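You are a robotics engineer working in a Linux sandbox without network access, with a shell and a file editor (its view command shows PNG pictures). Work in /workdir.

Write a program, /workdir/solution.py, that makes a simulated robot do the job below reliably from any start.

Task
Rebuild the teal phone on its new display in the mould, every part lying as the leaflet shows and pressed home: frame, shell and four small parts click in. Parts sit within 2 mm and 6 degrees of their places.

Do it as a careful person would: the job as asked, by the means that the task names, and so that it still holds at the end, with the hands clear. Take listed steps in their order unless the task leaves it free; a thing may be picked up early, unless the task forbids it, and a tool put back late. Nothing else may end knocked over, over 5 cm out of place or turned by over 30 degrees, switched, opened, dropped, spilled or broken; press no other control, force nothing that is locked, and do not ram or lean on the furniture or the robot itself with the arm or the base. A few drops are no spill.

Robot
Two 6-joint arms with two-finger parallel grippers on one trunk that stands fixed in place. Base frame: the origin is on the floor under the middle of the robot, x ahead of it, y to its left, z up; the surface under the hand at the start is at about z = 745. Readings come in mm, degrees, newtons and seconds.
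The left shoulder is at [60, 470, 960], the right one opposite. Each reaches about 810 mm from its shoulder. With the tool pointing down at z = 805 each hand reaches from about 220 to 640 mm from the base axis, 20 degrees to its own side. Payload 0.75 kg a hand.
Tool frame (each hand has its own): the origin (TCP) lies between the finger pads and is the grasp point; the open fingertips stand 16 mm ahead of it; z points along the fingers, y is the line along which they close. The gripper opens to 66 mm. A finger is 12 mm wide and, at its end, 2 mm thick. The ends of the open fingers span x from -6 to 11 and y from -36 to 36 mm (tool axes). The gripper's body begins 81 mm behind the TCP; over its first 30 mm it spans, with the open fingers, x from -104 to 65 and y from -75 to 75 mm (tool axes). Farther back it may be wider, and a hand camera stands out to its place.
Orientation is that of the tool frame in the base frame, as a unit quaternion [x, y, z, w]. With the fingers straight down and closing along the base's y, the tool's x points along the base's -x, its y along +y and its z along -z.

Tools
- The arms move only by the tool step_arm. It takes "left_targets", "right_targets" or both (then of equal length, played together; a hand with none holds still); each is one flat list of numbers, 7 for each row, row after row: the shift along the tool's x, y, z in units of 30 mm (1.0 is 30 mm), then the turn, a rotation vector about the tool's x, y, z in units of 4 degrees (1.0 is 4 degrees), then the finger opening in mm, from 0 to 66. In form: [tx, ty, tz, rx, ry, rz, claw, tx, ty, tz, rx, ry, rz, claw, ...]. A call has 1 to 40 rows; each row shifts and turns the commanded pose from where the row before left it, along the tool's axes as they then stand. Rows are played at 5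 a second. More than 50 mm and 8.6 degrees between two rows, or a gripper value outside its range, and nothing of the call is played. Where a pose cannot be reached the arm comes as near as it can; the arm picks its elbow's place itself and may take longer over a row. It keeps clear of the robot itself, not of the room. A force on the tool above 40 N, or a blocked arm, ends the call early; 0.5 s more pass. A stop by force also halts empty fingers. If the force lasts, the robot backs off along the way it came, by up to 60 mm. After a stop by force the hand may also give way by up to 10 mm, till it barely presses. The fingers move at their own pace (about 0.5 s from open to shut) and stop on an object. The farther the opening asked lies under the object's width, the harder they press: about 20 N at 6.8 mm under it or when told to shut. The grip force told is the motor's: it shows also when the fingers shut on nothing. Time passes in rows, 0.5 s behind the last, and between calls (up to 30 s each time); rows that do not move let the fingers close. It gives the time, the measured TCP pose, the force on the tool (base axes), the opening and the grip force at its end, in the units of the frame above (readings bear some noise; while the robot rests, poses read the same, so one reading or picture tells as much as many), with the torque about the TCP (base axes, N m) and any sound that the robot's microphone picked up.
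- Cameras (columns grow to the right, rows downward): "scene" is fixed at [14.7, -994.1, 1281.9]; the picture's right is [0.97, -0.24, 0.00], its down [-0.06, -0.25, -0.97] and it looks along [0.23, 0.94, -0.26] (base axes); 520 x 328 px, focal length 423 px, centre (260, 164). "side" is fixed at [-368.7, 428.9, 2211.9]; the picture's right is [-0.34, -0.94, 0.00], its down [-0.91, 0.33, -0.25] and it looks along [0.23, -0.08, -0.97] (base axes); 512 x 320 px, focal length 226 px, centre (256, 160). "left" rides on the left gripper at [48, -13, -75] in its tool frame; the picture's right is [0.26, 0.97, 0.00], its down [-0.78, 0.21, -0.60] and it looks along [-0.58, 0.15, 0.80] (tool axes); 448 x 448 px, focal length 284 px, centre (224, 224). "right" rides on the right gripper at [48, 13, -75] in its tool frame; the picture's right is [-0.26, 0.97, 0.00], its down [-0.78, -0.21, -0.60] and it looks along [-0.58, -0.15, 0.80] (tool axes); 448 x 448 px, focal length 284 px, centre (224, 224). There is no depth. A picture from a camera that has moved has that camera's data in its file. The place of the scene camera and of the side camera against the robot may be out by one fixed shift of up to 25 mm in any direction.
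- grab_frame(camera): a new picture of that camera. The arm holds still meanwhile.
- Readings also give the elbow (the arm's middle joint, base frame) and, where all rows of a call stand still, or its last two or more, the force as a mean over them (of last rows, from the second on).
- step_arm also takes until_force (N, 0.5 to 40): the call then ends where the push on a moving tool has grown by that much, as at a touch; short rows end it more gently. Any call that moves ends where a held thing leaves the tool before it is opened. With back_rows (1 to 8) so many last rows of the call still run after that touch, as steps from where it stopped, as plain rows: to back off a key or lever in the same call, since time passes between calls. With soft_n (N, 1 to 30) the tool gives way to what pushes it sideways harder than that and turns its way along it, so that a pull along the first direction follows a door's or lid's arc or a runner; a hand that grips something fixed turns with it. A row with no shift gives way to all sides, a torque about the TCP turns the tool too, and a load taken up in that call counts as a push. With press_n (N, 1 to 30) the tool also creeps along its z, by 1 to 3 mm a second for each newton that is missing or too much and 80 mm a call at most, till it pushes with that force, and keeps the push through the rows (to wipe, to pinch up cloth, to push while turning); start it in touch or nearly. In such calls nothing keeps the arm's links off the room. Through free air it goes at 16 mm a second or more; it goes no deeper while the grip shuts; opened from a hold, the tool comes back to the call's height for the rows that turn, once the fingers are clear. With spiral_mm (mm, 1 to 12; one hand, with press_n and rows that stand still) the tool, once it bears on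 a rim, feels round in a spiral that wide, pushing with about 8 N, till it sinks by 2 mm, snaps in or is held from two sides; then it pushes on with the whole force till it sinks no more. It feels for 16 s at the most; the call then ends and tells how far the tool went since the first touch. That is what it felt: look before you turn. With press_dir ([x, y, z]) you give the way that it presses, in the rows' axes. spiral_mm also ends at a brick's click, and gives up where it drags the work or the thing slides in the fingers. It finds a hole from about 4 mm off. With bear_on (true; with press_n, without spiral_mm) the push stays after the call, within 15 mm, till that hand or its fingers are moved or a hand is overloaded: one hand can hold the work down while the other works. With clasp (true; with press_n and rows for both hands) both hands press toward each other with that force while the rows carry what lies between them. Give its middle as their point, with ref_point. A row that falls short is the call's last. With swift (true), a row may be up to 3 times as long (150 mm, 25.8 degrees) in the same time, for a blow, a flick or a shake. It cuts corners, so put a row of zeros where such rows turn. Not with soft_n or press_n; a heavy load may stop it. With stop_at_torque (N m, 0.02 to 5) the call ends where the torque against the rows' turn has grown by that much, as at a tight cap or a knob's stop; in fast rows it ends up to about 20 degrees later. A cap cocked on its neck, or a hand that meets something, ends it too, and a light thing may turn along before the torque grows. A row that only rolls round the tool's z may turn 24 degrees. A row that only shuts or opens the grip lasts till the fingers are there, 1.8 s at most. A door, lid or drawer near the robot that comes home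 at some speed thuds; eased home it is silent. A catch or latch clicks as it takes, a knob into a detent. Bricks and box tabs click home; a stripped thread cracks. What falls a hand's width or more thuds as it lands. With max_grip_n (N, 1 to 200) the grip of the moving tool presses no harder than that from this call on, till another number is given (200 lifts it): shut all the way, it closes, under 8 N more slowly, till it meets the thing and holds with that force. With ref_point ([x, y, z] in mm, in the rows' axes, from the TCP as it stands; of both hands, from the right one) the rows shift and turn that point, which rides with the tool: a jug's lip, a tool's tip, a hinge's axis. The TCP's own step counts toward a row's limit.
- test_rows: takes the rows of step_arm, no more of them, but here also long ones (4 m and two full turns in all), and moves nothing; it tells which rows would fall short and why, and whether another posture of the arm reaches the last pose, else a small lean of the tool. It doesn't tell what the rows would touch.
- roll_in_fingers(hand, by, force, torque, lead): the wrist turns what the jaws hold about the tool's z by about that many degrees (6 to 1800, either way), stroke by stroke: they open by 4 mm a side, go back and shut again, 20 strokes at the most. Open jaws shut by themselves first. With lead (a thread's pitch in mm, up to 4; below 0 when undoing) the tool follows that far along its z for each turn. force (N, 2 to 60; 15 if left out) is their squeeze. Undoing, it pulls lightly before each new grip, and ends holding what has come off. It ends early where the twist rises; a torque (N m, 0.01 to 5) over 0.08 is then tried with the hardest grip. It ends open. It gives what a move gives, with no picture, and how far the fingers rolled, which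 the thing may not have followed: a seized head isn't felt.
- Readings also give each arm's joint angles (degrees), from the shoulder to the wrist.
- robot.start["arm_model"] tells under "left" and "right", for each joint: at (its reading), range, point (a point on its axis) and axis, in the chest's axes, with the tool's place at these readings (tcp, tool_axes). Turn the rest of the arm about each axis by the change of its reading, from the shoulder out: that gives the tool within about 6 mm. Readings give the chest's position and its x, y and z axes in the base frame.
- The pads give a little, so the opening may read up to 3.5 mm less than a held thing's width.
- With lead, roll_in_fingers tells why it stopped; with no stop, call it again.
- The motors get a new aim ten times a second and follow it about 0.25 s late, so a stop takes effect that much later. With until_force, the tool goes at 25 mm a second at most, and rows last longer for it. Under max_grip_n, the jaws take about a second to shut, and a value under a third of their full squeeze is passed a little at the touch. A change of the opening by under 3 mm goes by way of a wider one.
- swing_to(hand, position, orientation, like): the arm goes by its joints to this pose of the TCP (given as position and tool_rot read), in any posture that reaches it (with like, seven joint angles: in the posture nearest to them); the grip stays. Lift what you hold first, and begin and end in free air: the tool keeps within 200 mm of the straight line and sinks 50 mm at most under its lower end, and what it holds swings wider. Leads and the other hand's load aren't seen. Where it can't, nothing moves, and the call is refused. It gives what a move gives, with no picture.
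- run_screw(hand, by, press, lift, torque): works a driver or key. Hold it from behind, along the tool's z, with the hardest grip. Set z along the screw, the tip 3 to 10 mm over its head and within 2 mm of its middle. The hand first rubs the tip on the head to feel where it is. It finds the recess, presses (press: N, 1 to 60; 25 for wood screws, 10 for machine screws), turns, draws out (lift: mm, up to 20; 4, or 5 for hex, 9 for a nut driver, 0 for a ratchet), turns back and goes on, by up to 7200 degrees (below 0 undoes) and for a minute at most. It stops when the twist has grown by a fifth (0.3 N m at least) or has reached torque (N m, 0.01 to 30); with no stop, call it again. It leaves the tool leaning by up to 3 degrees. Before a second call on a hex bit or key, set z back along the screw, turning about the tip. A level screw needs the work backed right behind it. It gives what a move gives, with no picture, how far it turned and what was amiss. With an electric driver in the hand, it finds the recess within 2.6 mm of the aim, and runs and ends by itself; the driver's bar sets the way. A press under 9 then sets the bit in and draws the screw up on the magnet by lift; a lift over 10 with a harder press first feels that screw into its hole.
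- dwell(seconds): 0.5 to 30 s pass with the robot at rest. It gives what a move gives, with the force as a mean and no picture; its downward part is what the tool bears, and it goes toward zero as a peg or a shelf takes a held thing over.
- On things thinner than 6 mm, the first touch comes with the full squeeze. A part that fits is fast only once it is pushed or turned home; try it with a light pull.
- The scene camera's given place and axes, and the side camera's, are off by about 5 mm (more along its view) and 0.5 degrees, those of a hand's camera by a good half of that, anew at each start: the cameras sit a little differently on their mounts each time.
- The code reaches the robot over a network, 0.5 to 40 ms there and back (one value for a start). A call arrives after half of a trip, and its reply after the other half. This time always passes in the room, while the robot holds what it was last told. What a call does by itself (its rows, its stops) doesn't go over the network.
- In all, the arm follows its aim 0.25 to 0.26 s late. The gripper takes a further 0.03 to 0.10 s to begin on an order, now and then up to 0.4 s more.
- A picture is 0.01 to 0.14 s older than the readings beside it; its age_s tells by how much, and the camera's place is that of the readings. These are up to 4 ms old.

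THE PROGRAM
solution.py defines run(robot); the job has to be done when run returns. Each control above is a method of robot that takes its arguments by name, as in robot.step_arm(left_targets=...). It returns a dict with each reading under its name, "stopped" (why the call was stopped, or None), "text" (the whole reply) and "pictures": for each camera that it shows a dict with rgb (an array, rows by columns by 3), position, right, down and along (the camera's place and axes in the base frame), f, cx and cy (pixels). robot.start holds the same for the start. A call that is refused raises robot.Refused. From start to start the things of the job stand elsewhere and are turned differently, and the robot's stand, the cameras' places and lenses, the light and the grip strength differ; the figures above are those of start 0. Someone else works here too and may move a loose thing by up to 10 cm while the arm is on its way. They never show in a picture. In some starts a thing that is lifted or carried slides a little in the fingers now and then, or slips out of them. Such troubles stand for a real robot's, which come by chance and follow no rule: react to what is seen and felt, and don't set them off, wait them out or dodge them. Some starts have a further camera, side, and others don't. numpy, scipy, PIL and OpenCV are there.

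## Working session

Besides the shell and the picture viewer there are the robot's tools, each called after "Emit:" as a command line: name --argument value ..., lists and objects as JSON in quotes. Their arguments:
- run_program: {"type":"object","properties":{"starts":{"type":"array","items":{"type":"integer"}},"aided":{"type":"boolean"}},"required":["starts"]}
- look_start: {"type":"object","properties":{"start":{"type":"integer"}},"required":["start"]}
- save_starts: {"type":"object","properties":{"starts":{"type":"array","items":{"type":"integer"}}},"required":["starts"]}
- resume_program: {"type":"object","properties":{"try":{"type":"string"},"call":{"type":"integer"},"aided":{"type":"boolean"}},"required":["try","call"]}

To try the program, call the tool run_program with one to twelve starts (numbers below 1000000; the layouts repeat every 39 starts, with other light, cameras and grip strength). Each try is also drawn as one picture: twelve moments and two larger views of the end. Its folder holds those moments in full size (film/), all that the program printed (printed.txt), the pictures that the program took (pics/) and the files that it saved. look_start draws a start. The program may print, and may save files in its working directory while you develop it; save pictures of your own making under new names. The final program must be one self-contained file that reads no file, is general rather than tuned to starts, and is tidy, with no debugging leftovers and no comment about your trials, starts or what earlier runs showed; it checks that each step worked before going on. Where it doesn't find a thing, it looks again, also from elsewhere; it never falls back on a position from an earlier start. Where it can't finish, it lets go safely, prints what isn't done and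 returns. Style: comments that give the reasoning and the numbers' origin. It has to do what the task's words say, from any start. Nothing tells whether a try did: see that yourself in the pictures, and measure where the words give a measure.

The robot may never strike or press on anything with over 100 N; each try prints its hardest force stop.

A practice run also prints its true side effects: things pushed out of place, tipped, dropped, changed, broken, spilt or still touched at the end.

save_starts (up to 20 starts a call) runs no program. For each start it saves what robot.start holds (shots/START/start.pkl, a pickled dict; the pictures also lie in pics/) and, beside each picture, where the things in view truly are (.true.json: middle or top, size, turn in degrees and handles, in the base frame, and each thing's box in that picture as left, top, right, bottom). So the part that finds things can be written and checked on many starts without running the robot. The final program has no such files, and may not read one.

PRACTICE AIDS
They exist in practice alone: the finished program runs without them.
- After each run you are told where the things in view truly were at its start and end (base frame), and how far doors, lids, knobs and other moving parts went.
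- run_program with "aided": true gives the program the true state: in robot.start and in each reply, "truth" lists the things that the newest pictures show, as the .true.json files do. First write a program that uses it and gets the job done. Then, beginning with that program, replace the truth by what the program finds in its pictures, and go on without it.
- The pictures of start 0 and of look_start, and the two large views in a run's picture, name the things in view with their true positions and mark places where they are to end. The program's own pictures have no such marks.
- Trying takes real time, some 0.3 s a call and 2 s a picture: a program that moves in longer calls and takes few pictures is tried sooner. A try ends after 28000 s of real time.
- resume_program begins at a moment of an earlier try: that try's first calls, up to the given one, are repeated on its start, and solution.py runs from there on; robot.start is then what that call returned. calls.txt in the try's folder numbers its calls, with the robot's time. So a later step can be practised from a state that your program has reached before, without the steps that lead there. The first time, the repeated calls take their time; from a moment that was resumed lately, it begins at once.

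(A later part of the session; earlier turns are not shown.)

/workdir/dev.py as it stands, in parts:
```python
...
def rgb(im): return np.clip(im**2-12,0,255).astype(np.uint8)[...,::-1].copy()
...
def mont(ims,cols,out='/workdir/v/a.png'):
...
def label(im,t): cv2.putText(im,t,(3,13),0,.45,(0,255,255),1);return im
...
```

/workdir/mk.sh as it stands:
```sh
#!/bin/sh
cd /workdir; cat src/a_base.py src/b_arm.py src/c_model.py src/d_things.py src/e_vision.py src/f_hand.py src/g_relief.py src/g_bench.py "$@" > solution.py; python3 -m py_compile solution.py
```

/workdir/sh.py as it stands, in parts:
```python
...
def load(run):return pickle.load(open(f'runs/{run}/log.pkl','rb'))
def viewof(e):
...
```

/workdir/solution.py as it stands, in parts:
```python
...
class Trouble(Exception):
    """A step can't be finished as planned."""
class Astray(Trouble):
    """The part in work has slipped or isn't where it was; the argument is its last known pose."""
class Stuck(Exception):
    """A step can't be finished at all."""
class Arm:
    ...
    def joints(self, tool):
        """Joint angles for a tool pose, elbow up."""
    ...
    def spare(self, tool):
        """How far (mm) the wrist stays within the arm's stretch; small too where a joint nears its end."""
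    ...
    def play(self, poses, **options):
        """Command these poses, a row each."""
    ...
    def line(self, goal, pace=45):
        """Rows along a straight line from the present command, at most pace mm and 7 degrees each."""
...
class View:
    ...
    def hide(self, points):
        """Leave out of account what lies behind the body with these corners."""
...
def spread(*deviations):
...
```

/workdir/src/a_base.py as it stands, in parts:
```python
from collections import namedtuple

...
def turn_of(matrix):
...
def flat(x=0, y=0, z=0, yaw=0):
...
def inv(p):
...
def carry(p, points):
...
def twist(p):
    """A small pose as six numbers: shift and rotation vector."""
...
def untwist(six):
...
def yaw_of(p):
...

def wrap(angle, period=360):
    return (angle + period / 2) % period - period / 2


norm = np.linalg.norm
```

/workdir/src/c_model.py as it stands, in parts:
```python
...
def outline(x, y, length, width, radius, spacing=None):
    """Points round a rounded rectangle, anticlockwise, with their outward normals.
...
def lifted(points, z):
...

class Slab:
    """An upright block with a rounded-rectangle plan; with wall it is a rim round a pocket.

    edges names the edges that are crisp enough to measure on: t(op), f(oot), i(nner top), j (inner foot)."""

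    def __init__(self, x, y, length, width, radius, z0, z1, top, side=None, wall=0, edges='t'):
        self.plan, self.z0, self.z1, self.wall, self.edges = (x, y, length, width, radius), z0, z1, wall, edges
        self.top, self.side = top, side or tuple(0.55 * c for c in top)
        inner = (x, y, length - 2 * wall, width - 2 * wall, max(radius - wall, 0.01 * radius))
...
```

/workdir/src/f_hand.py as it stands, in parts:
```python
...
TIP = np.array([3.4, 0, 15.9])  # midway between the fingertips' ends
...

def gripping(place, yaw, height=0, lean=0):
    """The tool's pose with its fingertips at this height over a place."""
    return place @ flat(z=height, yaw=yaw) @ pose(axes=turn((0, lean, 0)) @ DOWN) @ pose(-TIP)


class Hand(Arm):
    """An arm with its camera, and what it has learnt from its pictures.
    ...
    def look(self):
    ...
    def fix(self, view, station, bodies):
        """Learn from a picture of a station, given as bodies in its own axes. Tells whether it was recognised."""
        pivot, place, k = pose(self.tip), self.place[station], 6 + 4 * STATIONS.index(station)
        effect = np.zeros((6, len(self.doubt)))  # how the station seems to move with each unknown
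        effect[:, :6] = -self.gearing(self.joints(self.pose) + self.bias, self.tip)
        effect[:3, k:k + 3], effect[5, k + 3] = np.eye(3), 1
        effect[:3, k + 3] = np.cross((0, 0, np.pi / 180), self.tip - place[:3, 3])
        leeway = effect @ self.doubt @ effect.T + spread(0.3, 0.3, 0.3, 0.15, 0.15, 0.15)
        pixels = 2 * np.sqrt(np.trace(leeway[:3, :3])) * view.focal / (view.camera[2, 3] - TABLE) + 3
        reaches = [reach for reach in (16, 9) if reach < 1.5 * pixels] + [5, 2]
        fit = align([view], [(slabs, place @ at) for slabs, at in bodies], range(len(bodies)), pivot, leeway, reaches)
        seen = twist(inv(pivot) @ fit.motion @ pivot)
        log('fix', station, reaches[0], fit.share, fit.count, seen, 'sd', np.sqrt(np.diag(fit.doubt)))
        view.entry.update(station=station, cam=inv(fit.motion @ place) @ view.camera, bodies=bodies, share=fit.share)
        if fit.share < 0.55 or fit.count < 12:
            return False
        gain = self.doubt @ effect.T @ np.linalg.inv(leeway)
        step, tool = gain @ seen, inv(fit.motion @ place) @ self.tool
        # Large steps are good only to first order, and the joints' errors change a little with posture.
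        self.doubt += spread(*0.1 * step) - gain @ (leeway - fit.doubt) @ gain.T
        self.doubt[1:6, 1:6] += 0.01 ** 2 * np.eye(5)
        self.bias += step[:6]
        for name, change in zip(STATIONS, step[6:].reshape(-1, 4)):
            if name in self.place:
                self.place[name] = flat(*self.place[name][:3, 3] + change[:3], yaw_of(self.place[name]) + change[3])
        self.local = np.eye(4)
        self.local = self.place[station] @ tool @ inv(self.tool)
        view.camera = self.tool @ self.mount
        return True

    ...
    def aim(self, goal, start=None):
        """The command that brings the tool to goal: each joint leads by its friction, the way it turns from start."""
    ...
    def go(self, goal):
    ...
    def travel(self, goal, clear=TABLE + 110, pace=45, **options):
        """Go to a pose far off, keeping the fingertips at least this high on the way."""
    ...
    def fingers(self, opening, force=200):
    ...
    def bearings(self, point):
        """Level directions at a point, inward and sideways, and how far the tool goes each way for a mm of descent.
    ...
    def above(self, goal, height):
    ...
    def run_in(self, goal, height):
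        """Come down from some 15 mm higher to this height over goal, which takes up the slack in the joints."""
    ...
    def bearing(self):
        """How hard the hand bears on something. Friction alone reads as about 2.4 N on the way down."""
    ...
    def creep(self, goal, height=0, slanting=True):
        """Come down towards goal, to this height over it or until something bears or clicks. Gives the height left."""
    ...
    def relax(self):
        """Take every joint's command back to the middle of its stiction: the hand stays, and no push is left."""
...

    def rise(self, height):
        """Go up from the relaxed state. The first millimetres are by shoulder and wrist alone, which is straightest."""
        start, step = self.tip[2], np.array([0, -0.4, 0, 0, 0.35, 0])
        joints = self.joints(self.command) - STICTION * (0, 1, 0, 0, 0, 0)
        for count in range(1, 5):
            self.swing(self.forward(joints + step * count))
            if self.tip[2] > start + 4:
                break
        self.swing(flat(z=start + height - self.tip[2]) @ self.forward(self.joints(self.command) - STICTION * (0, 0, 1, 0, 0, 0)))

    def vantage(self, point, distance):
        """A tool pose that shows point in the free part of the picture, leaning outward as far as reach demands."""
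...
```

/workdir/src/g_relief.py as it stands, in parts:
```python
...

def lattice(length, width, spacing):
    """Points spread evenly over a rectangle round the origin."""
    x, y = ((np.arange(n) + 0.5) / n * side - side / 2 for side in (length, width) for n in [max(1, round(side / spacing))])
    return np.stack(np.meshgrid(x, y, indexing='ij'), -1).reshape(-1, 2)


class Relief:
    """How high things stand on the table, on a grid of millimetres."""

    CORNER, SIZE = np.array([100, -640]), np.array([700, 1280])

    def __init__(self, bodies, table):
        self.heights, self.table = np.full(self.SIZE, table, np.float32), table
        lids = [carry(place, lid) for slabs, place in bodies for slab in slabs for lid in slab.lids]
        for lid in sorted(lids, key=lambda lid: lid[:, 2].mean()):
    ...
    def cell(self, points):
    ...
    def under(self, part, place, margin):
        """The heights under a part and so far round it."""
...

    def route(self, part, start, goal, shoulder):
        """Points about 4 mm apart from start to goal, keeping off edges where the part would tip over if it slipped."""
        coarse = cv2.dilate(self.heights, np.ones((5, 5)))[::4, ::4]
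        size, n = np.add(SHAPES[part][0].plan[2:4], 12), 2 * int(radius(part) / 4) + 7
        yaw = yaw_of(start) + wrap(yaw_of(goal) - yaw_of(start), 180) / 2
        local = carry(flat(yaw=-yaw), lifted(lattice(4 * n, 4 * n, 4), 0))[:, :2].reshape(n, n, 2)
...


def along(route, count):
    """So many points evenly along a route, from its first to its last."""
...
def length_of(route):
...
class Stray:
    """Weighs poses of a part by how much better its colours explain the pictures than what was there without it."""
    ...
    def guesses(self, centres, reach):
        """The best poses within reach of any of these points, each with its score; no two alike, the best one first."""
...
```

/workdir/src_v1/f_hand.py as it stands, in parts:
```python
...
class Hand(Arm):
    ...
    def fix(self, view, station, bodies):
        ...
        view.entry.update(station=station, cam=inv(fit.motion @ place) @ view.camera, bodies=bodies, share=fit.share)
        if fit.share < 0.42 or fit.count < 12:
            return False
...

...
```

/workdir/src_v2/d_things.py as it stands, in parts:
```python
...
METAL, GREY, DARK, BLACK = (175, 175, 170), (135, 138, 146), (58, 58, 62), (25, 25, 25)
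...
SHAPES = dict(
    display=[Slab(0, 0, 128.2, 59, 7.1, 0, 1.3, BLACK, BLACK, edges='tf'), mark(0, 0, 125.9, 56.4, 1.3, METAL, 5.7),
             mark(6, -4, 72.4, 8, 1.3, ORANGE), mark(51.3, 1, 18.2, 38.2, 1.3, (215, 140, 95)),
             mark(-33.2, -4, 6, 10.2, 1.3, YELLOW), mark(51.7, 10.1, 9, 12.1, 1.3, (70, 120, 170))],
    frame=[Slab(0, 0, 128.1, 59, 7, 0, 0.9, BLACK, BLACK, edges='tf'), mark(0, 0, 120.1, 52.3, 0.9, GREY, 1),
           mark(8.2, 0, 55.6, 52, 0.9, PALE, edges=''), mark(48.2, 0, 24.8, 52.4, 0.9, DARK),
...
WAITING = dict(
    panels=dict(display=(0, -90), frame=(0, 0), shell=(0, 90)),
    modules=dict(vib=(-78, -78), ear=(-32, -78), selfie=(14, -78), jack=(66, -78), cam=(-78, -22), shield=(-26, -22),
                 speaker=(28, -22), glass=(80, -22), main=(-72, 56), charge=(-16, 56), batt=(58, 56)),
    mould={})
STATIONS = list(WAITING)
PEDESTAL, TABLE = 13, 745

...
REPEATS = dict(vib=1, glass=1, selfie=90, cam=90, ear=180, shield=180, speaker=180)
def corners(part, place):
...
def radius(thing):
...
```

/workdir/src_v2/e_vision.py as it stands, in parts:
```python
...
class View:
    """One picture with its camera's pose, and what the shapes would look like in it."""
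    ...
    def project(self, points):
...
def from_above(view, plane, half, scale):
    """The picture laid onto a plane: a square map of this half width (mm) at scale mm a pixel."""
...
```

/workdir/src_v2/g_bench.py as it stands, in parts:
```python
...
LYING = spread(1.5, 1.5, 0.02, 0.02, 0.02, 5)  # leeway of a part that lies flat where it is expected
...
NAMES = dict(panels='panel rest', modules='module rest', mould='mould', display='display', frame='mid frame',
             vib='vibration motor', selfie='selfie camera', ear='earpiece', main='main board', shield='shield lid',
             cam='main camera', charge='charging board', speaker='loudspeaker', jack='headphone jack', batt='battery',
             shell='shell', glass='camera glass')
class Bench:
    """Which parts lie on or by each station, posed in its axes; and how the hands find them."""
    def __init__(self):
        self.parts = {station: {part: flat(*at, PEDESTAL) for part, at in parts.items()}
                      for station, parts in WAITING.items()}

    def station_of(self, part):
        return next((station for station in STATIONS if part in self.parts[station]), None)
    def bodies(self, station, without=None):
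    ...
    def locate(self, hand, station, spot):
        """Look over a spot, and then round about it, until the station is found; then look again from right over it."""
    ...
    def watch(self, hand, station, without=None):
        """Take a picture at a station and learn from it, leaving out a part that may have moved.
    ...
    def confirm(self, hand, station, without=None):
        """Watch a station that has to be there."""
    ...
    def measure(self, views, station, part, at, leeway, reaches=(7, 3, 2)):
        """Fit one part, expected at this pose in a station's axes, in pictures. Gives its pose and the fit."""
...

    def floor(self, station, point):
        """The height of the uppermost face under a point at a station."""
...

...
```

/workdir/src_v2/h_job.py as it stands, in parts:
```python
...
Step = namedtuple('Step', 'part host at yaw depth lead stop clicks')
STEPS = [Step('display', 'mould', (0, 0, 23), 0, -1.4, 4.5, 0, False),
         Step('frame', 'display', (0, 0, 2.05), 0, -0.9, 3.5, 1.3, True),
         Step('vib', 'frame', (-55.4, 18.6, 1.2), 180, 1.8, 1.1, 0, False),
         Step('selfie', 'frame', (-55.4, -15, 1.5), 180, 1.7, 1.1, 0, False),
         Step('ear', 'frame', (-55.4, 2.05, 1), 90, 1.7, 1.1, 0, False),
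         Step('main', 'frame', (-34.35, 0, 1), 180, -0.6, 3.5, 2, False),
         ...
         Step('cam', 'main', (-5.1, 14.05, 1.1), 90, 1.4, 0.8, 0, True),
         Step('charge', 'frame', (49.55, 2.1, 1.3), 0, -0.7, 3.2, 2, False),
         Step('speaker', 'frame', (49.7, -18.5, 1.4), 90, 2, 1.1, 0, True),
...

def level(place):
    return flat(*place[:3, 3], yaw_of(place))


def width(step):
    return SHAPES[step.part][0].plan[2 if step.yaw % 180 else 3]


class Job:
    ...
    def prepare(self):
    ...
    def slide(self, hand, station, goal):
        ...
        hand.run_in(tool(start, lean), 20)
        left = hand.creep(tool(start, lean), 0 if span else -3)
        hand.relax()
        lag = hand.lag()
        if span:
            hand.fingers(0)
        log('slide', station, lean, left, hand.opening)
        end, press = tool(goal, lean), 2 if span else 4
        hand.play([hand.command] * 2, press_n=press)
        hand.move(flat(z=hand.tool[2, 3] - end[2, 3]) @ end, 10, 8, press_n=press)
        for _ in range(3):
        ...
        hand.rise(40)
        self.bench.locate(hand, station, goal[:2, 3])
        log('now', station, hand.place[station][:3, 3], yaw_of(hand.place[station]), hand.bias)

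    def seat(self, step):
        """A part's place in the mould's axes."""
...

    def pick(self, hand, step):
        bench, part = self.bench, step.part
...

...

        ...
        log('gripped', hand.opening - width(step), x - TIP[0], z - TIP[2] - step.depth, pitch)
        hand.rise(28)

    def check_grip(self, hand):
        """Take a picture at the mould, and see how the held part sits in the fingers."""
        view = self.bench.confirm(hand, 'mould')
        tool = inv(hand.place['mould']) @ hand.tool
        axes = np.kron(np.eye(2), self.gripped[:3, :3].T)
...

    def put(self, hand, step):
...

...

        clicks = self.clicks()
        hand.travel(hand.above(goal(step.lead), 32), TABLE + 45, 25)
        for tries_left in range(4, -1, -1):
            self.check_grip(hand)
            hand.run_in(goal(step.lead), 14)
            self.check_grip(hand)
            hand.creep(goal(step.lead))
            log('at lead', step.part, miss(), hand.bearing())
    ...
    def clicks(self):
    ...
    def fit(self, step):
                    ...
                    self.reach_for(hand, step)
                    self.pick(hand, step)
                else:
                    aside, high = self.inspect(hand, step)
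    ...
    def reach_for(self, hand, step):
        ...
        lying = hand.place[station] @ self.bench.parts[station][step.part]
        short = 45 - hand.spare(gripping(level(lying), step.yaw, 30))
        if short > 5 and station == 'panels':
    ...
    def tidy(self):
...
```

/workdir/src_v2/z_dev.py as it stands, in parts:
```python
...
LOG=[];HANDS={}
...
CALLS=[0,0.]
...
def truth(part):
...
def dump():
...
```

```bash
cd /workdir; cat > st0.py <<'E'
from sh import *
def world(L,n,side,part):
    W={}
    for e in L:
        if e['k']=='pic' and e['n']<n and e['h']==side and 'station' in e and e['share']>.55:
            W[e['station']]=(e['tool']@e['mount']@inv(e['cam']),e['bodies'])
    return [(SHAPES[s],p@at) for p,b in W.values() for s,at in b if s!=part],np.mean([p[2,3] for p,b in W.values()])
def show(v,part,g,half):
    im=cv2.resize(rgb(v.image),None,fx=3,fy=3,interpolation=cv2.INTER_CUBIC)
    for s in SHAPES[part]:
        for z in({s.z1,s.z0} if s is SHAPES[part][0] else {s.z1}):
            cv2.polylines(im,[np.rint(((v.project(carry(g,lifted(outline(*s.plan)[0],z)))+.5)*3-.5)*16).astype(np.int32)],True,(255,0,255) if z else (0,255,255),1,cv2.LINE_AA,4)
    c=np.clip(v.project(g[:3,3]),half,448-half).astype(int)*3;h=half*3
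    return cv2.resize(im[c[1]-h:c[1]+h,c[0]-h:c[0]+h],(330,330),interpolation=cv2.INTER_AREA)
if __name__=='__main__':
  ims=[]
  for run,part,n in(('028_start26','selfie',235),('028_start12','display',90),('028_start31','display',88)):
    L=load(run);P=[e for e in L if e['k']=='pic' and e['n']>n and e['tag']=='stray'][:3];side=P[0]['h']
    B,tz=world(L,n,side,part);t=time.time();S=Stray(part,Relief(B,tz))
    for e in P:S.add(View(e['pic'],e['tool']@e['mount']) if 0 else viewof(dict(e,cam=e['tool']@e['mount'])),B)
    last=[e for e in L if e['k']=='arm' and e['n']<=n][-1]['tool'][:3,3]
    G=S.guesses([last],100);print(run,len(S.points),round(time.time()-t,1))
    for s,g in G:print('  ',round(s,2),g[:3,3],round(yaw_of(g)),'tilt',np.degrees(np.arccos(g[2,2])).round())
    T=[t for e in L if e['k']=='truth' and e['n']>n for t in e['things'] if part in t['name'] and 'mould' not in t['name']];print('  T',T[-1]['centre'],T[-1]['yaw'],T[-1]['tilt'])
    ims+=[show(v,part,G[0][1],int(30+radius(part)*1.3)) for v,_ in S.views]+[show(S.views[0][0],part,G[-1][1],int(30+radius(part)*1.3))]
  mont(ims,4)
E
python3 st0.py
```

```text
028_start26 374 5.8
   4.49 [192.76   5.09 747.82] -134 tilt 155.0
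   4.33 [193.01   5.91 743.3 ] 55 tilt 0.0
   4.26 [284.38   3.87 773.18] 146 tilt 156.0
   4.02 [188.91   9.53 747.94] 49 tilt 164.0
  T [289.0, 0.0, 774.0] -79.0 90
028_start12 696 10.1
   4.38 [364.93  58.45 752.82] -65 tilt 16.0
   -0.46 [263.81 -87.03 772.38] 37 tilt 18.0
   -0.6 [ 228.82 -148.69  750.87] 111 tilt 8.0
   -0.79 [367.82  47.76 753.92] -62 tilt 164.0
  T [367.0, 60.0, 754.0] -64.0 17
028_start31 696 10.8
   7.32 [336.21  76.65 754.19] -94 tilt 6.0
   0.97 [309.31  10.57 772.11] -116 tilt 9.0
   -0.52 [260.81 -63.16 770.99] 70 tilt 2.0
   -2.15 [271.21 -27.3  772.94] -116 tilt 180.0
  T [346.0, 90.0, 755.0] -93.0 8
```

View /workdir/v/a.png

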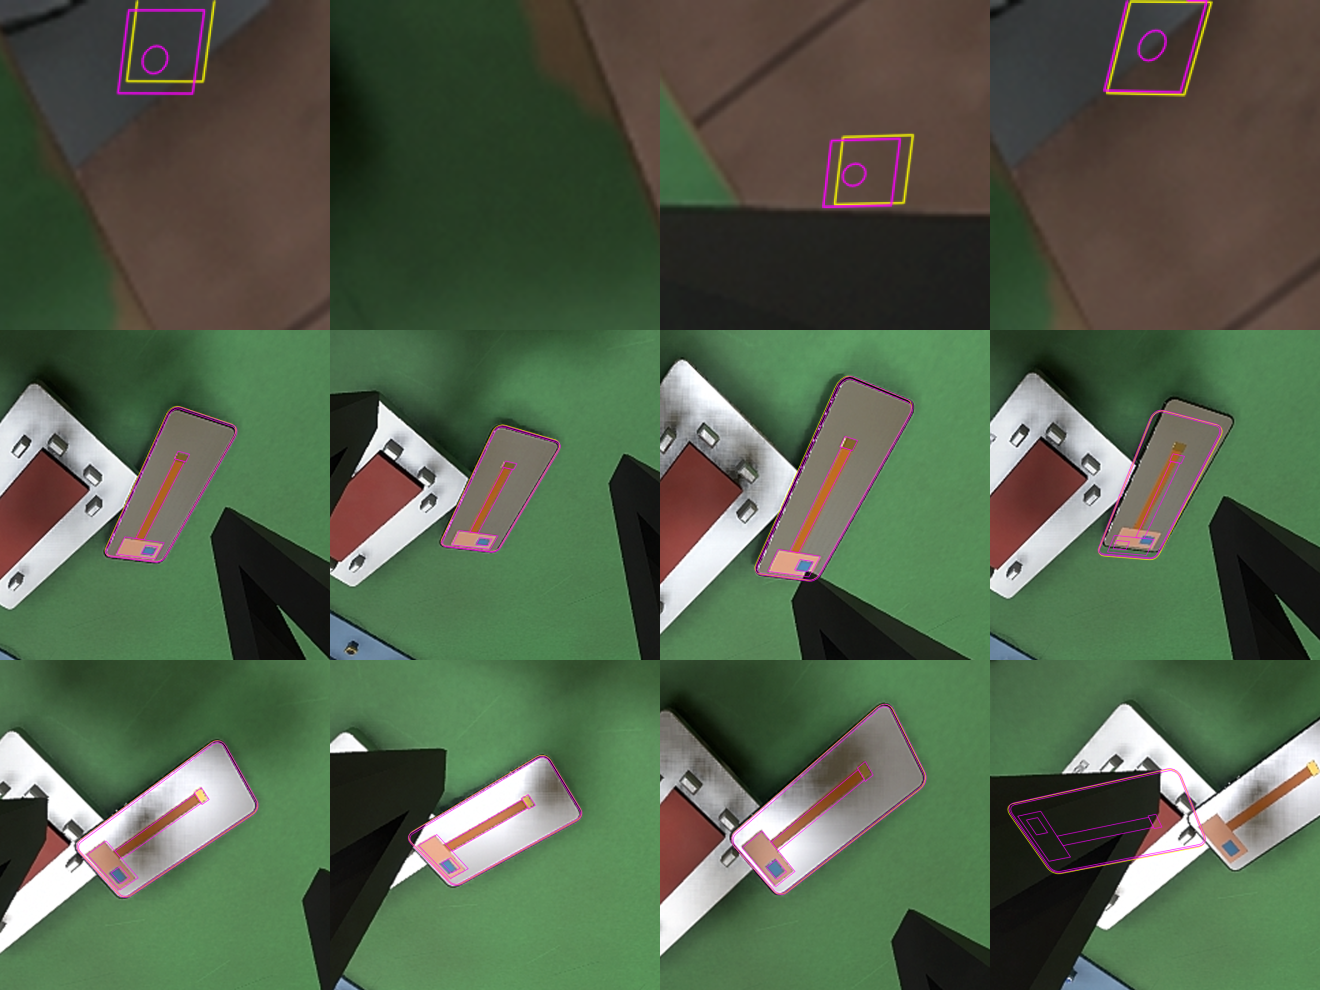

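```bash
cd /workdir; python3 - <<'E'
def sub(f,a,b,n=1):
    s=open(f).read();assert s.count(a)>=1,(f,a);open(f,'w').write(s.replace(a,b) if n==0 else s.replace(a,b,n))
sub('src/d_things.py',"0, 1.3, BLACK, BLACK, edges='tf')","0, 1.3, BLACK, BLACK, edges='f')")
sub('src/d_things.py',"0, 0.9, BLACK, BLACK, edges='tf')","0, 0.9, BLACK, BLACK)")
sub('src/f_hand.py',"if fit.share < 0.55 or fit.count < 12:","if fit.share < 0.42 or fit.count < 12:")
sub('src/f_hand.py','''def gripping(place''','''def fingers_and_body(opening, shut):
    """Points in the tool that fill the room which the fingers sweep between two openings, and the body's front."""
    points = [(x, side * y, TIP[2] - up) for up in (0, 4, 8, 14, 22, 32) for side in (-1, 1)
              for x in np.linspace(-1.5 - 0.35 * up, 8.4 + 0.21 * up, 5)
              for y in np.linspace(shut / 2, opening / 2 + 2.8 + 0.41 * up, 5)]
    return np.r_[points, lifted(lattice(175, 156, 6) - (19.5, 0), -75)]


def gripping(place''')
sub('src/f_hand.py','''    def rise(self, height):''','''    def haul(self, shift, press):
        """Press on what the fingertips touch, and pull it so far over the table."""
        goal = flat(*shift) @ self.tool if len(shift) == 2 else shift @ self.tool
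        self.play([self.command] * 2, press_n=press)
        self.play(self.line(self.aim(goal), 10) + [self.aim(goal)] * 8, press_n=press)
        for _ in range(3):
            miss = (goal - self.tool)[:2, 3]
            log('slid', miss, self.force, self.opening)
            if norm(miss) < 12:
                break
            further = flat(*0.8 * miss) @ self.command
            self.play(self.line(further, 5) + [further] * 10, press_n=press)
        self.relax()  # the arm is wound up by some 30 mm, and would spring on when lifted

    def rise(self, height):''')
sub('src/f_hand.py',"""    def haul(self, shift, press):
        \"\"\"Press on what the fingertips touch, and pull it so far over the table.\"\"\"
        goal = flat(*shift) @ self.tool if len(shift) == 2 else shift @ self.tool
""","""    def haul(self, motion, press):
        \"\"\"Press on what the fingertips touch, and slide it over the table by this motion.\"\"\"
        goal = motion @ self.tool
""")
s=open('src/g_relief.py').read();a=s.index('def lattice(');b=s.index('class Relief');lat=s[a:b];s=s[:a]+s[b:]
s=s.replace('''    def route(self, part''','''    def clearing(self, part, place, margin):
        """The nearest point, no higher than a part lies, where the ground is level so far round it."""
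        points = place[:2, 3] + lattice(300, 300, 5)
        for point in points[np.argsort(norm(points - place[:2, 3], axis=1))]:
            heights = self.under(part, flat(*point, 0, yaw_of(place)), margin)
            if point[0] > TABLE_EDGE + radius(part) and heights.max() < min(heights.min(), corners(part, place)[:, 2].min() + 2) + 1:
                return np.r_[point, heights.max()]
        raise Stuck('there is no room on the table')

    def route(self, part''')
open('src/g_relief.py','w').write(s)
sub('src/c_model.py','class Slab:',lat+'class Slab:')
sub('src/d_things.py','PEDESTAL, TABLE = 13, 745','PEDESTAL, TABLE, TABLE_EDGE = 13, 745, 225')
s=open('src/g_bench.py').read();a=s.index('    def floor(self')
s=s[:a]+'''    def surroundings(self, hand, without=None):
        """All that a hand knows of, posed in its own axes."""
        return [(slabs, place @ at) for station, place in hand.place.items() for slabs, at in self.bodies(station, without)]

    def relief(self, hand, without):
        return Relief(self.surroundings(hand, without), np.mean([place[2, 3] for place in hand.place.values()]))

    def survey(self, hand, part, route):
        """Take pictures along the route that a part is to go. Should it slip, it shows as the difference."""
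        distance, station = 150 + 1.7 * radius(part), self.station_of(part)
        spacing = 0.42 * distance  # so that every spot is seen from two or three sides
        if length_of(route) < spacing:
            sideways = hand.bearings(np.r_[route[0], 0])[0][1, :2]
            route = route.mean(0) + np.outer((-0.5, 0.5), spacing * sideways)
        self.route, self.references, hand.grip = route, [], 66
        for point in along(route, int(np.ceil(length_of(route) / spacing - 0.01)) + 1)[::-1]:
            tool = hand.vantage(np.r_[point, TABLE + 15], distance)
            hand.travel(tool, TABLE + 60, max_grip_n=200)
            view = hand.look()
            view.hide(corners(part, hand.place[station] @ self.parts[station][part] @ np.diag([1.2, 1.2, 1, 1])))
            self.references.append((tool, view))

    def seek(self, hand, part, last):
        """Find a part that has gone astray on its route or near its last known pose, and list it with the nearest station."""
        bodies, hand.grip = self.surroundings(hand), 66
        stray = Stray(part, self.relief(hand, part))
        for tool, before in self.references:
            hand.travel(tool, TABLE + 60, max_grip_n=200)
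            stray.add(hand.look(), bodies, before)
        centres = list(along(self.route, 6))
        for aside in (None, (0, 0), (0, 110), (0, -110), (90, 0), (-70, 0)):
            if aside:
                centres = [last[:2, 3] + aside]
                for side in (-30, 30):
                    hand.travel(hand.vantage(np.r_[centres[0] + (0, side), TABLE + 15], 190 + 1.7 * radius(part)), TABLE + 60)
                    stray.add(hand.look(), bodies)
            for score, guess in stray.guesses(centres, 70)[:2]:
                log('guess', part, score, guess[:3, 3], yaw_of(guess), tilt_of(guess), truth(part))
                if score > 1.5 and self.examine(hand, stray, guess, yaw_of(last)):
                    return
        raise Stuck(f'the {NAMES[part]} was not found')

    def examine(self, hand, stray, guess, last_yaw):
        """Look at a guess closely from two sides. If the part is there, note how it lies."""
        part, station = stray.part, min(hand.place, key=lambda name: norm((hand.place[name] - guess)[:2, 3]))
        outward, views = hand.outward(guess[:3, 3]), []
        top = stray.relief.under(part, level(guess), 45).max()
        self.parts[station][part] = inv(hand.place[station]) @ guess
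        for side in (-80, 80):
            height = max(guess[2, 3] + 22 + radius(part) / 2, top + 12)
            over = gripping(flat(*guess[:2, 3], height), np.degrees(np.arctan2(outward[1], outward[0])) + side) @ flat(x=12)
            if hand.spare(over) < 5:
                over = hand.vantage(guess[:3, 3] + side / 3 * np.cross((0, 0, 1), outward), 130 + radius(part))
            hand.travel(over, TABLE + 45)
            views.append(self.watch(hand, station, part)[0])
        del self.parts[station][part]
        for view in views:
            close = copy.copy(view)
            close.camera = hand.place[station] @ view.camera
            stray.add(close, self.surroundings(hand))
        score, guess = stray.guesses([guess[:2, 3]], 4 + radius(part) / 4)[0]
        log('close', part, score, guess[:3, 3], yaw_of(guess), tilt_of(guess))
        if score < 3:
            return False
        at = inv(hand.place[station]) @ guess
        if tilt_of(at) < 60:
            measured, fit = self.measure(views, station, part, at, spread(1, 1, 1, 5, 5, 5), (5, 3, 2))
            at = measured if fit.share > 0.4 else at
            expected = last_yaw - yaw_of(hand.place[station])
            at = at @ flat(yaw=expected + wrap(yaw_of(at) - expected, REPEATS.get(part, 360)) - yaw_of(at))
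            ground = stray.relief.under(part, hand.place[station] @ level(at), 0)
            lying = flat(*at[:2, 3], ground.max() - hand.place[station][2, 3], yaw_of(at))
            if np.abs(corners(part, at) - corners(part, lying)).max() < 1.5:
                at = lying
        log('STRAY', part, station, (hand.place[station] @ at)[:3, 3], turn_of(flat(yaw=-yaw_of(at)) @ at), yaw_of(hand.place[station] @ at), truth(part))
        self.parts[station][part] = at
        return True
'''
s=s.replace('''                      for station, parts in WAITING.items()}
''','''                      for station, parts in WAITING.items()}
        self.route, self.references = None, []  # the last route surveyed, and each picture of it with its tool pose
''')
open('src/g_bench.py','w').write(s)
sub('src/a_base.py','from collections import','import copy\nfrom collections import')
sub('src/a_base.py','def wrap(','''def tilt_of(p):
    return np.degrees(np.arccos(np.clip(p[2, 2], -1, 1)))


def level(place):
    return flat(*place[:3, 3], yaw_of(place))


def wrap(''')
s=open('src/h_job.py').read()
s=s.replace('''def level(place):
    return flat(*place[:3, 3], yaw_of(place))


def width(step):
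    return SHAPES[step.part][0].plan[2 if step.yaw % 180 else 3]
''','''HANDLES = dict(charge=-1)  # the slab to grip, if not the body: this board's edges end too near the next pockets' rims

# tool: its pose in the part's axes. proper: whether the part can be put in its place while so held.
Grasp = namedtuple('Grasp', 'tool width opening proper')


def grasps(step):
    """The ways to grip a part, each with its drawback as a number."""
    slab = SHAPES[step.part][HANDLES.get(step.part, 0)]
    for swivel, drawback in ((0, 0), (-180, 1), (90, 3), (-90, 3)):
        yaw = step.yaw + swivel
        length, width = slab.plan[2:4][::-1 if yaw % 180 else 1]
        for shift in (0, -0.23, 0.23):
            for gap in (12, 8, 6, 4.5):
                if width + gap < 68:
                    tool = gripping(flat(*slab.plan[:2], 0, yaw) @ flat(x=shift * length), 0, step.depth)
                    proper = swivel % 180 == 0 or REPEATS.get(step.part, 180) < 180
                    yield Grasp(tool, width, min(width + gap, 66), proper), drawback + 6 * abs(shift) + 8 / gap + 3 * (not proper)
''')
a=s.index("        left = hand.creep(tool(start, lean)");b=s.index("        self.bench.locate(hand, station, goal[:2, 3])")
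s=s[:a]+'''        left = hand.creep(tool(start, lean), 0 if span else -3)
        hand.relax()
        if span:
            hand.fingers(0)
        log('slide', station, lean, left, hand.opening)
        hand.haul(flat(*goal[:2, 3], start[2, 3], yaw_of(goal)) @ inv(start), 2 if span else 4)
        hand.fingers(opening)
        hand.rise(40)
'''+s[b:]
a=s.index("    def pick(self");b=s.index("    def check_grip")
s=s[:a]+'''    def choose_grasp(self, hand, step, place, relief):
        """The best grasp for which the fingers have room, raised as far as the ground demands; None if there is none."""
        # The fingertips must catch at least the last 0.7 mm of the part's flank.
        headroom = max(slab.z1 for slab in SHAPES[step.part][:1] + SHAPES[step.part][-1:] if slab.z1 > slab.z0) - 0.7 - step.depth
        choices = []
        for grasp, drawback in grasps(step):
            points = carry(place @ grasp.tool, fingers_and_body(grasp.opening, grasp.width))
            lift = max(0, (relief.sure[relief.cell(points)] - points[:, 2]).max())
            if lift < headroom and hand.spare(place @ grasp.tool) > 10:
                choices.append((drawback + 2 * lift, grasp._replace(tool=flat(z=lift) @ grasp.tool)))
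        return min(choices, key=lambda choice: choice[0])[1] if choices else None

    def fetch(self, hand, step):
        """Bring a part from wherever it lies to just over its place, or else one stage nearer to that."""
        bench, part = self.bench, step.part
        station = bench.station_of(part)
        if radius(part) < 14 and tilt_of(bench.parts[station][part]) < 12:  # too slight a tilt to be sure of in so small a part
            bench.parts[station][part] = level(bench.parts[station][part])
        place, relief = hand.place[station] @ bench.parts[station][part], bench.relief(hand, part)
        if tilt_of(place) > 60:
            raise Stuck(f'the {NAMES[part]} has turned over')
        grasp = self.choose_grasp(hand, step, place, relief)
        log('grasp', part, *(() if grasp is None else (carry(grasp.tool, TIP), yaw_of(grasp.tool), *grasp[1:])))
        if grasp and grasp.proper:
            goal = hand.place['mould'] @ self.seat(step)
        else:
            goal = flat(*relief.clearing(part, place, 12), yaw_of(place))
        route = relief.route(part, place, goal, hand.shoulder)
        bench.survey(hand, part, route)
        if not grasp:
            return self.pull_clear(hand, part, place, goal)
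        self.pick(hand, part, grasp)
        self.convey(hand, goal, route, relief)
        if not grasp.proper:
            self.lay_down(hand, goal)

    def pull_clear(self, hand, part, place, goal):
        """Slide a part that can't be gripped to a clearing, with the fingertips on its lower side."""
        body = SHAPES[part][0]
        downhill = -place[2, :2] / (norm(place[2, :2]) + 0.03)
        spot = carry(place, np.r_[0.3 * downhill * body.plan[2:4], body.z1])
        yaws = np.arange(-180, 180, 15)
        points = np.array([carry(gripping(flat(*spot), yaw), fingers_and_body(0, 0)) for yaw in yaws])
        room = np.minimum(points[..., 2] - self.bench.relief(hand, part).at(points), 3).sum(1)
        touch = gripping(flat(*spot), max(zip(room, yaws), key=lambda one: one[0] + min(hand.spare(gripping(flat(*spot), one[1])), 60))[1])
        hand.travel(hand.above(touch, 30), TABLE + 45)
        hand.fingers(0)
        hand.run_in(touch, 14)
        hand.creep(touch, -4)
        log('pull', part, hand.tip - spot, hand.bearing(), (goal - place)[:2, 3])
        hand.relax()
        hand.haul(flat(*(goal - place)[:2, 3]), 3)
        hand.rise(30)
        del self.bench.parts[self.bench.station_of(part)][part]
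        raise Astray(goal)

    def lay_down(self, hand, place):
        """Set the held part on level ground, to be gripped anew."""
        hand.go(hand.above(place @ inv(hand.held), 24))
        hand.run_in(place @ inv(hand.held), 12)
        hand.creep(place @ inv(hand.held), -2)
        hand.relax()
        hand.part = None
        hand.fingers(hand.opening + 9)
        hand.rise(30)
        raise Astray(place)

    def pick(self, hand, part, grasp):
        bench = self.bench
        station = bench.station_of(part)
        lying = bench.parts[station]

        def goal():
            return hand.place[station] @ lying[part] @ grasp.tool

        def check(without=None):
            view, known = bench.watch(hand, station, without)
            at, fit = bench.measure([view], station, part, lying[part], LYING)
            if not known and fit.share < 0.6 and np.abs(lying[part][:2, 3]).max() < 90:
                hand.unsure.add(station)
                raise Trouble(f'the {NAMES[station]} is not where it was')
            if fit.share < 0.3:
                raise Astray(hand.place[station] @ lying.pop(part))
            lying[part] = at

        hand.grip = grasp.opening
        hand.travel(hand.above(goal(), 28), TABLE + 45, max_grip_n=200)
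        check(part)
        hand.run_in(goal(), 14)
        check()
        left = hand.creep(goal(), 0.15)
        if hand.bearing() < 2.5 or left > 2.5:  # else the fingertips are on what the part lies on, and best stay there
            hand.relax()
        log('at part', part, twist(inv(goal()) @ hand.tool), left, hand.bearing())
        hand.fingers(0, 8)
        if hand.bearing() > 0:
            hand.relax()
        if not -2.5 < hand.opening - grasp.width < 1.5:
            log('MISSED', hand.opening)
            hand.fingers(grasp.opening)
            hand.rise(30)
            raise Astray(hand.place[station] @ lying.pop(part))
        bench.watch(hand, station, part)
        # The fingers centre and square the part; only its place along them and its pitch are as it lay.
        off = twist(inv(hand.tool) @ goal()) * (1, 0, 1, 0, 1, 0)
        hand.part, hand.held, hand.span = part, untwist(off) @ inv(grasp.tool), hand.opening
        self.gripped = hand.held
        del lying[part]
        log('gripped', hand.opening - grasp.width, off[::2])
        hand.rise(9)

    def convey(self, hand, goal, route, relief):
        """Carry the held part along a route, 8 mm over whatever lies beneath, so that a slip is only a short fall."""
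        start = hand.tool @ hand.held
        waist, *_, wrist = hand.joints(goal @ inv(hand.held)) - hand.joints(hand.tool)
        swivel = waist - wrist + wrap(yaw_of(goal) - yaw_of(start) - waist + wrist)  # the way round that the wrist allows
        count = 4 * int(np.ceil(max(length_of(route) / 20, abs(swivel) / 12, 1))) + 1
        places = [flat(*point, 0, yaw_of(start) + swivel * k) for point, k in zip(along(route, count), np.linspace(0, 1, count))]
        ground = [relief.under(hand.part, place, 8).max() for place in places]
        for k in range(0, count, 4):
            place = flat(z=max(ground[max(k - 4, 0):k + 5]) + 8) @ places[k]
            hand.go(place @ inv(hand.held))
            hop(self, hand, k, count, place)

'''+s[b:]
s=s.replace("hand.travel(hand.above(goal(step.lead), 32), TABLE + 45, 25)","hand.travel(hand.above(goal(step.lead), 26), TABLE + 40, 25)")
s=s.replace('''            self.check_grip(hand)
            hand.run_in(goal(step.lead), 14)
            self.check_grip(hand)
''','''            self.check_grip(hand, self.bench.confirm(hand, 'mould'))
            hand.run_in(goal(step.lead), 14)
            self.check_grip(hand, self.bench.confirm(hand, 'mould'))
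''')
s=s.replace('''            self.check_grip(hand)
            aside''','''            self.check_grip(hand, self.bench.watch(hand, 'mould')[0])
            aside''')
s=s.replace('''    def check_grip(self, hand):
        """Take a picture at the mould, and see how the held part sits in the fingers."""
        view = self.bench.confirm(hand, 'mould')
''','''    def check_grip(self, hand, view):
        """See in a picture taken at the mould how the held part sits in the fingers."""
''')
s=s.replace("            hand.rise(28)\n        hand.part = None\n        hand.fingers(width(step) + 6.5)","            hand.rise(24)\n        hand.part = None\n        hand.fingers(hand.span + 7)\n        log('opened', hand.opening - hand.span)")
s=s.replace("Step('charge', 'frame', (49.55, 2.1, 1.3), 0, -0.7, 3.2, 2, False)","Step('charge', 'frame', (49.55, 2.1, 1.3), 0, 1.4, 3.2, 0, False)")
s=s.replace("                    self.pick(hand, step)\n                else:","                    self.fetch(hand, step)\n                else:").replace("                        self.pick(hand, step)","                        self.fetch(hand, step)")
s=s.replace("short = 45 - hand.spare","short = 60 - hand.spare")
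open('src/h_job.py','w').write(s)
E
cat >> src/z_dev.py <<'E'
DROP=dict(p=0,n={},rng=np.random.default_rng(1),at=None)
def hop(job,hand,k,count,place):
    e=((hand.tool@hand.held)-place)[:3,3];DROP.setdefault('e',[]).append(e)
    if k==0:
        DROP['e']=[e];DROP['at']=None
        if DROP['n'].get(hand.part,0)<2 and count>12 and DROP['rng'].random()<DROP['p']:DROP['at']=4*DROP['rng'].integers(0,count//4+1)
    if k==count-1:E=np.array(DROP['e']);log('carried',count//4,'z',E[:,2].min(),E[:,2].max(),'xy',np.abs(E[:,:2]).max())
    if k==DROP['at']:
        r=DROP['rng'];DROP['n'][hand.part]=DROP['n'].get(hand.part,0)+1
        hand.go(flat(*r.uniform(-8,8,2),r.uniform(1,6))@place@flat(yaw=r.normal()*8)@inv(hand.held))
        log('DROPTEST',hand.part,k//4,count//4);hand.part=None;hand.fingers(min(66,hand.span+20));raise Astray(hand.tool@hand.held)
_add=Stray.add
def add(self,view,bodies,before=None):
    LOG.append(dict(k='add',part=self.part,first=not self.views,n=view.entry['n'],cam=view.camera,hidden=np.packbits(view.hidden),bodies=bodies,table=self.relief.table,
        before=before and (before.entry['n'],before.camera,np.packbits(before.hidden))))
    _add(self,view,bodies,before)
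Stray.add=add
_guesses=Stray.guesses
def guesses(self,centres,reach):
    t=time.process_time();G=_guesses(self,centres,reach);LOG.append(dict(k='guesses',centres=centres,reach=reach,G=G,n=CALLS[0],t=time.process_time()-t));return G
Stray.guesses=guesses
E
cat > x10.py <<'E'
def run(robot):
  try:
    seed=int(abs(robot.start['left_position'][0])*10+abs(robot.start['right_position'][1])*10);DROP['rng']=np.random.default_rng(seed)
    DROP['p']=0.6*(seed%2);log('MODE',DROP['p'])
    J=Job(robot);J.prepare()
    for step in STEPS:
        try:J.fit(step)
        except Stuck as e:
            log('STUCK',repr(e))
            if step.part in('display','frame','main','shell'):return
            for h in(J.left,J.right):
                if h.part:h.part=None;h.fingers(66)
            for p in J.bench.parts.values():p.pop(step.part,None)
    J.tidy();log('FINISHED',J.clicks())
  except (Trouble,Stuck) as e:log('STUCK',repr(e))
  except Exception:
    import traceback;log('CRASH',traceback.format_exc())
  finally:dump()
E
./mk.sh src/h_job.py src/z_dev.py x10.py; python3 -m pyflakes solution.py 2>/dev/null | head
cat > t.py <<'E'
from st0 import *
def log(*a):print(*a)
exec(open('src/h_job.py').read())
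B=Bench()
class H:pass
ims=[]
for side,places,parts in(('left',dict(panels=flat(508,303,745,-75),mould=flat(285,-38,745,-90)),['display','shell']),('right',dict(modules=flat(440,-280,745,-90),mould=flat(285,-38,745,-90)),['vib','selfie','ear','main','shield','cam','charge','speaker','jack','batt','glass'])):
    h=Hand.__new__(Hand);h.place=places;h.mirror=1 if side=='right' else -1;h.shoulder=np.array([60,-470*h.mirror,960.])
    J=Job.__new__(Job);J.bench=B
    im=None
    for part in parts:
        step=[s for s in STEPS if s.part==part][0];st=B.station_of(part);t=time.time();R=B.relief(h,part);place=places[st]@B.parts[st][part]
        g=J.choose_grasp(h,step,place,R);r=R.route(part,place,places['mould']@J.seat(step),h.shoulder)
        print(part,round(time.time()-t,2),carry(g.tool,TIP),round(yaw_of(g.tool)),g[1:],round(length_of(r)))
        if im is None:im=cv2.applyColorMap(np.uint8(np.clip((R.heights-745)*8,0,255)),cv2.COLORMAP_BONE)
        cv2.polylines(im,[np.int32(r-R.CORNER)[:,::-1].copy()],False,(0,255,255))
        B.parts[st].pop(part);B.parts['mould'][part]=J.seat(step)
        if part=='display':B.parts['mould']['frame']=J.seat(STEPS[1]);B.parts['panels'].pop('frame')
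    B.parts['mould'].pop('shell',0)
    ims.append(im[100:560,200:1080])
mont(ims,1)
E
python3 t.py
```

```text
display 0.23 [ 0.   0.  -1.4] 180 (59, 66, True) 372
shell 0.2 [0. 0. 2.] 180 (59, 66, True) 530
vib 0.27 [0.  0.  1.8] 0 (8.3, 20.3, True) 239
selfie 0.26 [0.  0.  1.7] 0 (8.1, 20.1, True) 359
ear 0.33 [0.  0.  1.7] -90 (6.6, 18.6, True) 377
main 0.33 [ 0.   0.  -0.6] 0 (50.1, 62.1, True) 310
shield 0.28 [0.  0.  0.5] 0 (25.2, 37.2, True) 312
cam 0.28 [0.  0.  1.4] -90 (11, 23, True) 253
charge 0.29 [ 6.35 -2.1   1.4 ] 180 (8.2, 20.2, True) 301
speaker 0.29 [0. 0. 2.] -90 (18.9, 30.9, True) 379
jack 0.28 [0. 0. 2.] 180 (6.45, 18.45, True) 398
batt 0.28 [0. 0. 2.] 180 (43.2, 55.2, True) 396
glass 0.28 [0.  0.  1.1] 0 (12, 24, True) 491
```

View /workdir/v/a.png

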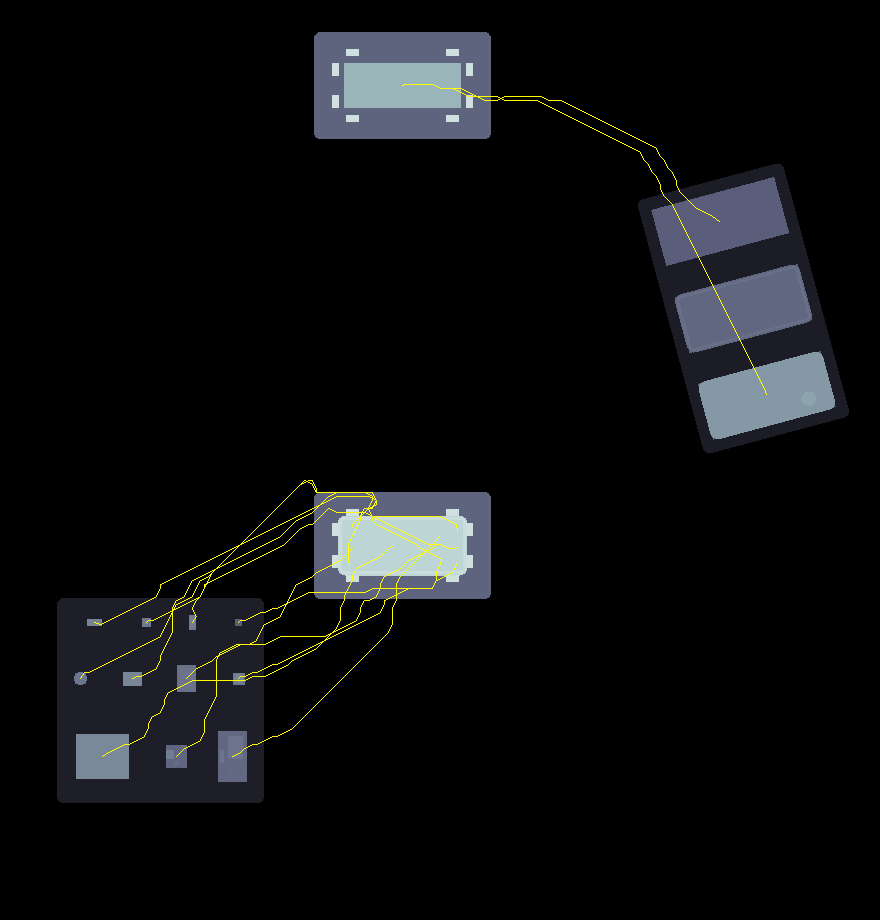

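```bash
cd /workdir; cat > t2.py <<'E'
from sh import *
ims=[]
for run in('028_start0','028_start26','028_start43','028_start44','028_start12','028_start31'):
    P=[e for e in load(run) if e['k']=='pic'];acc=np.zeros((251,251,3));w=np.zeros((251,251,1))+1e-6
    for e in P[:60]:
        if e['tool'][2,3]<900:continue
        v=viewof(dict(e,cam=e['tool']@e['mount']));im,ok=from_above(v,flat(450,0,745),500,4);acc[ok]=im[ok];w[ok]=1
    im=rgb(acc/w);im=cv2.resize(im,None,fx=1.6,fy=1.6)
    for x in(200,300,700):cv2.line(im,(int((x+50)*.4),0),(int((x+50)*.4),400),(0,255,255),1)
    ims.append(label(im,run[-2:]))
mont(ims,3)
E
python3 t2.py
```

```text
(no output)
```

View /workdir/v/a.png

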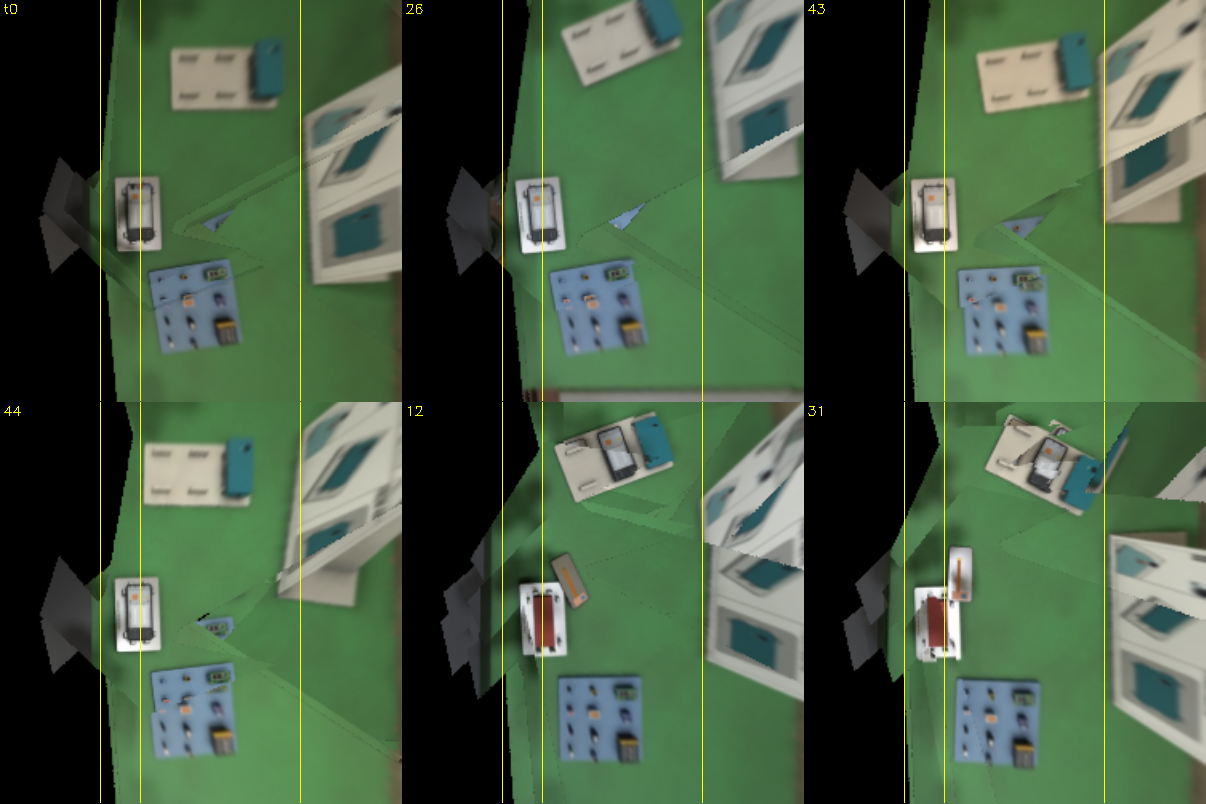

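```bash
cd /workdir; cat > t2.py <<'E'
from sh import *
ims=[]
def avg(run,st,half,sc,last,z):
    P=[e for e in load(run) if e['k']=='pic' and e.get('station')==st and e['share']>.6][-last:];A=[]
    for e in P:
        im,ok=from_above(viewof(e),flat(0,0,z),half,sc);im[~ok]=np.nan;A.append(im)
    return A,P
A,P=avg('026_start2','modules',105,.3,4,13);print([(e['n'],e['cam'][:3,3].round()) for e in P])
ims=[rgb(np.nan_to_num(a,nan=4)) for a in (A[0],A[-1])]
A,P=avg('028_start43','panels',135,135/350,7,13);print([(e['n'],e['cam'][:3,3].round()) for e in P])
ims+=[rgb(np.nan_to_num(a,nan=4)) for a in (A[0],A[-1])]
mont(ims,2)
E
python3 t2.py
```

```text
[(844, array([125., -36., 102.])), (923, array([ 40., -83., 136.])), (939, array([  38., -135.,  298.])), (941, array([  35., -103.,  239.]))]
[(703, array([ 34., 126., 139.])), (708, array([ 45.,  20., 186.])), (710, array([147., -29., 176.])), (712, array([-56.,  89., 173.])), (714, array([ 52.,  64., 172.])), (718, array([-68.,  94., 134.])), (732, array([-64.,  82., 102.]))]
```

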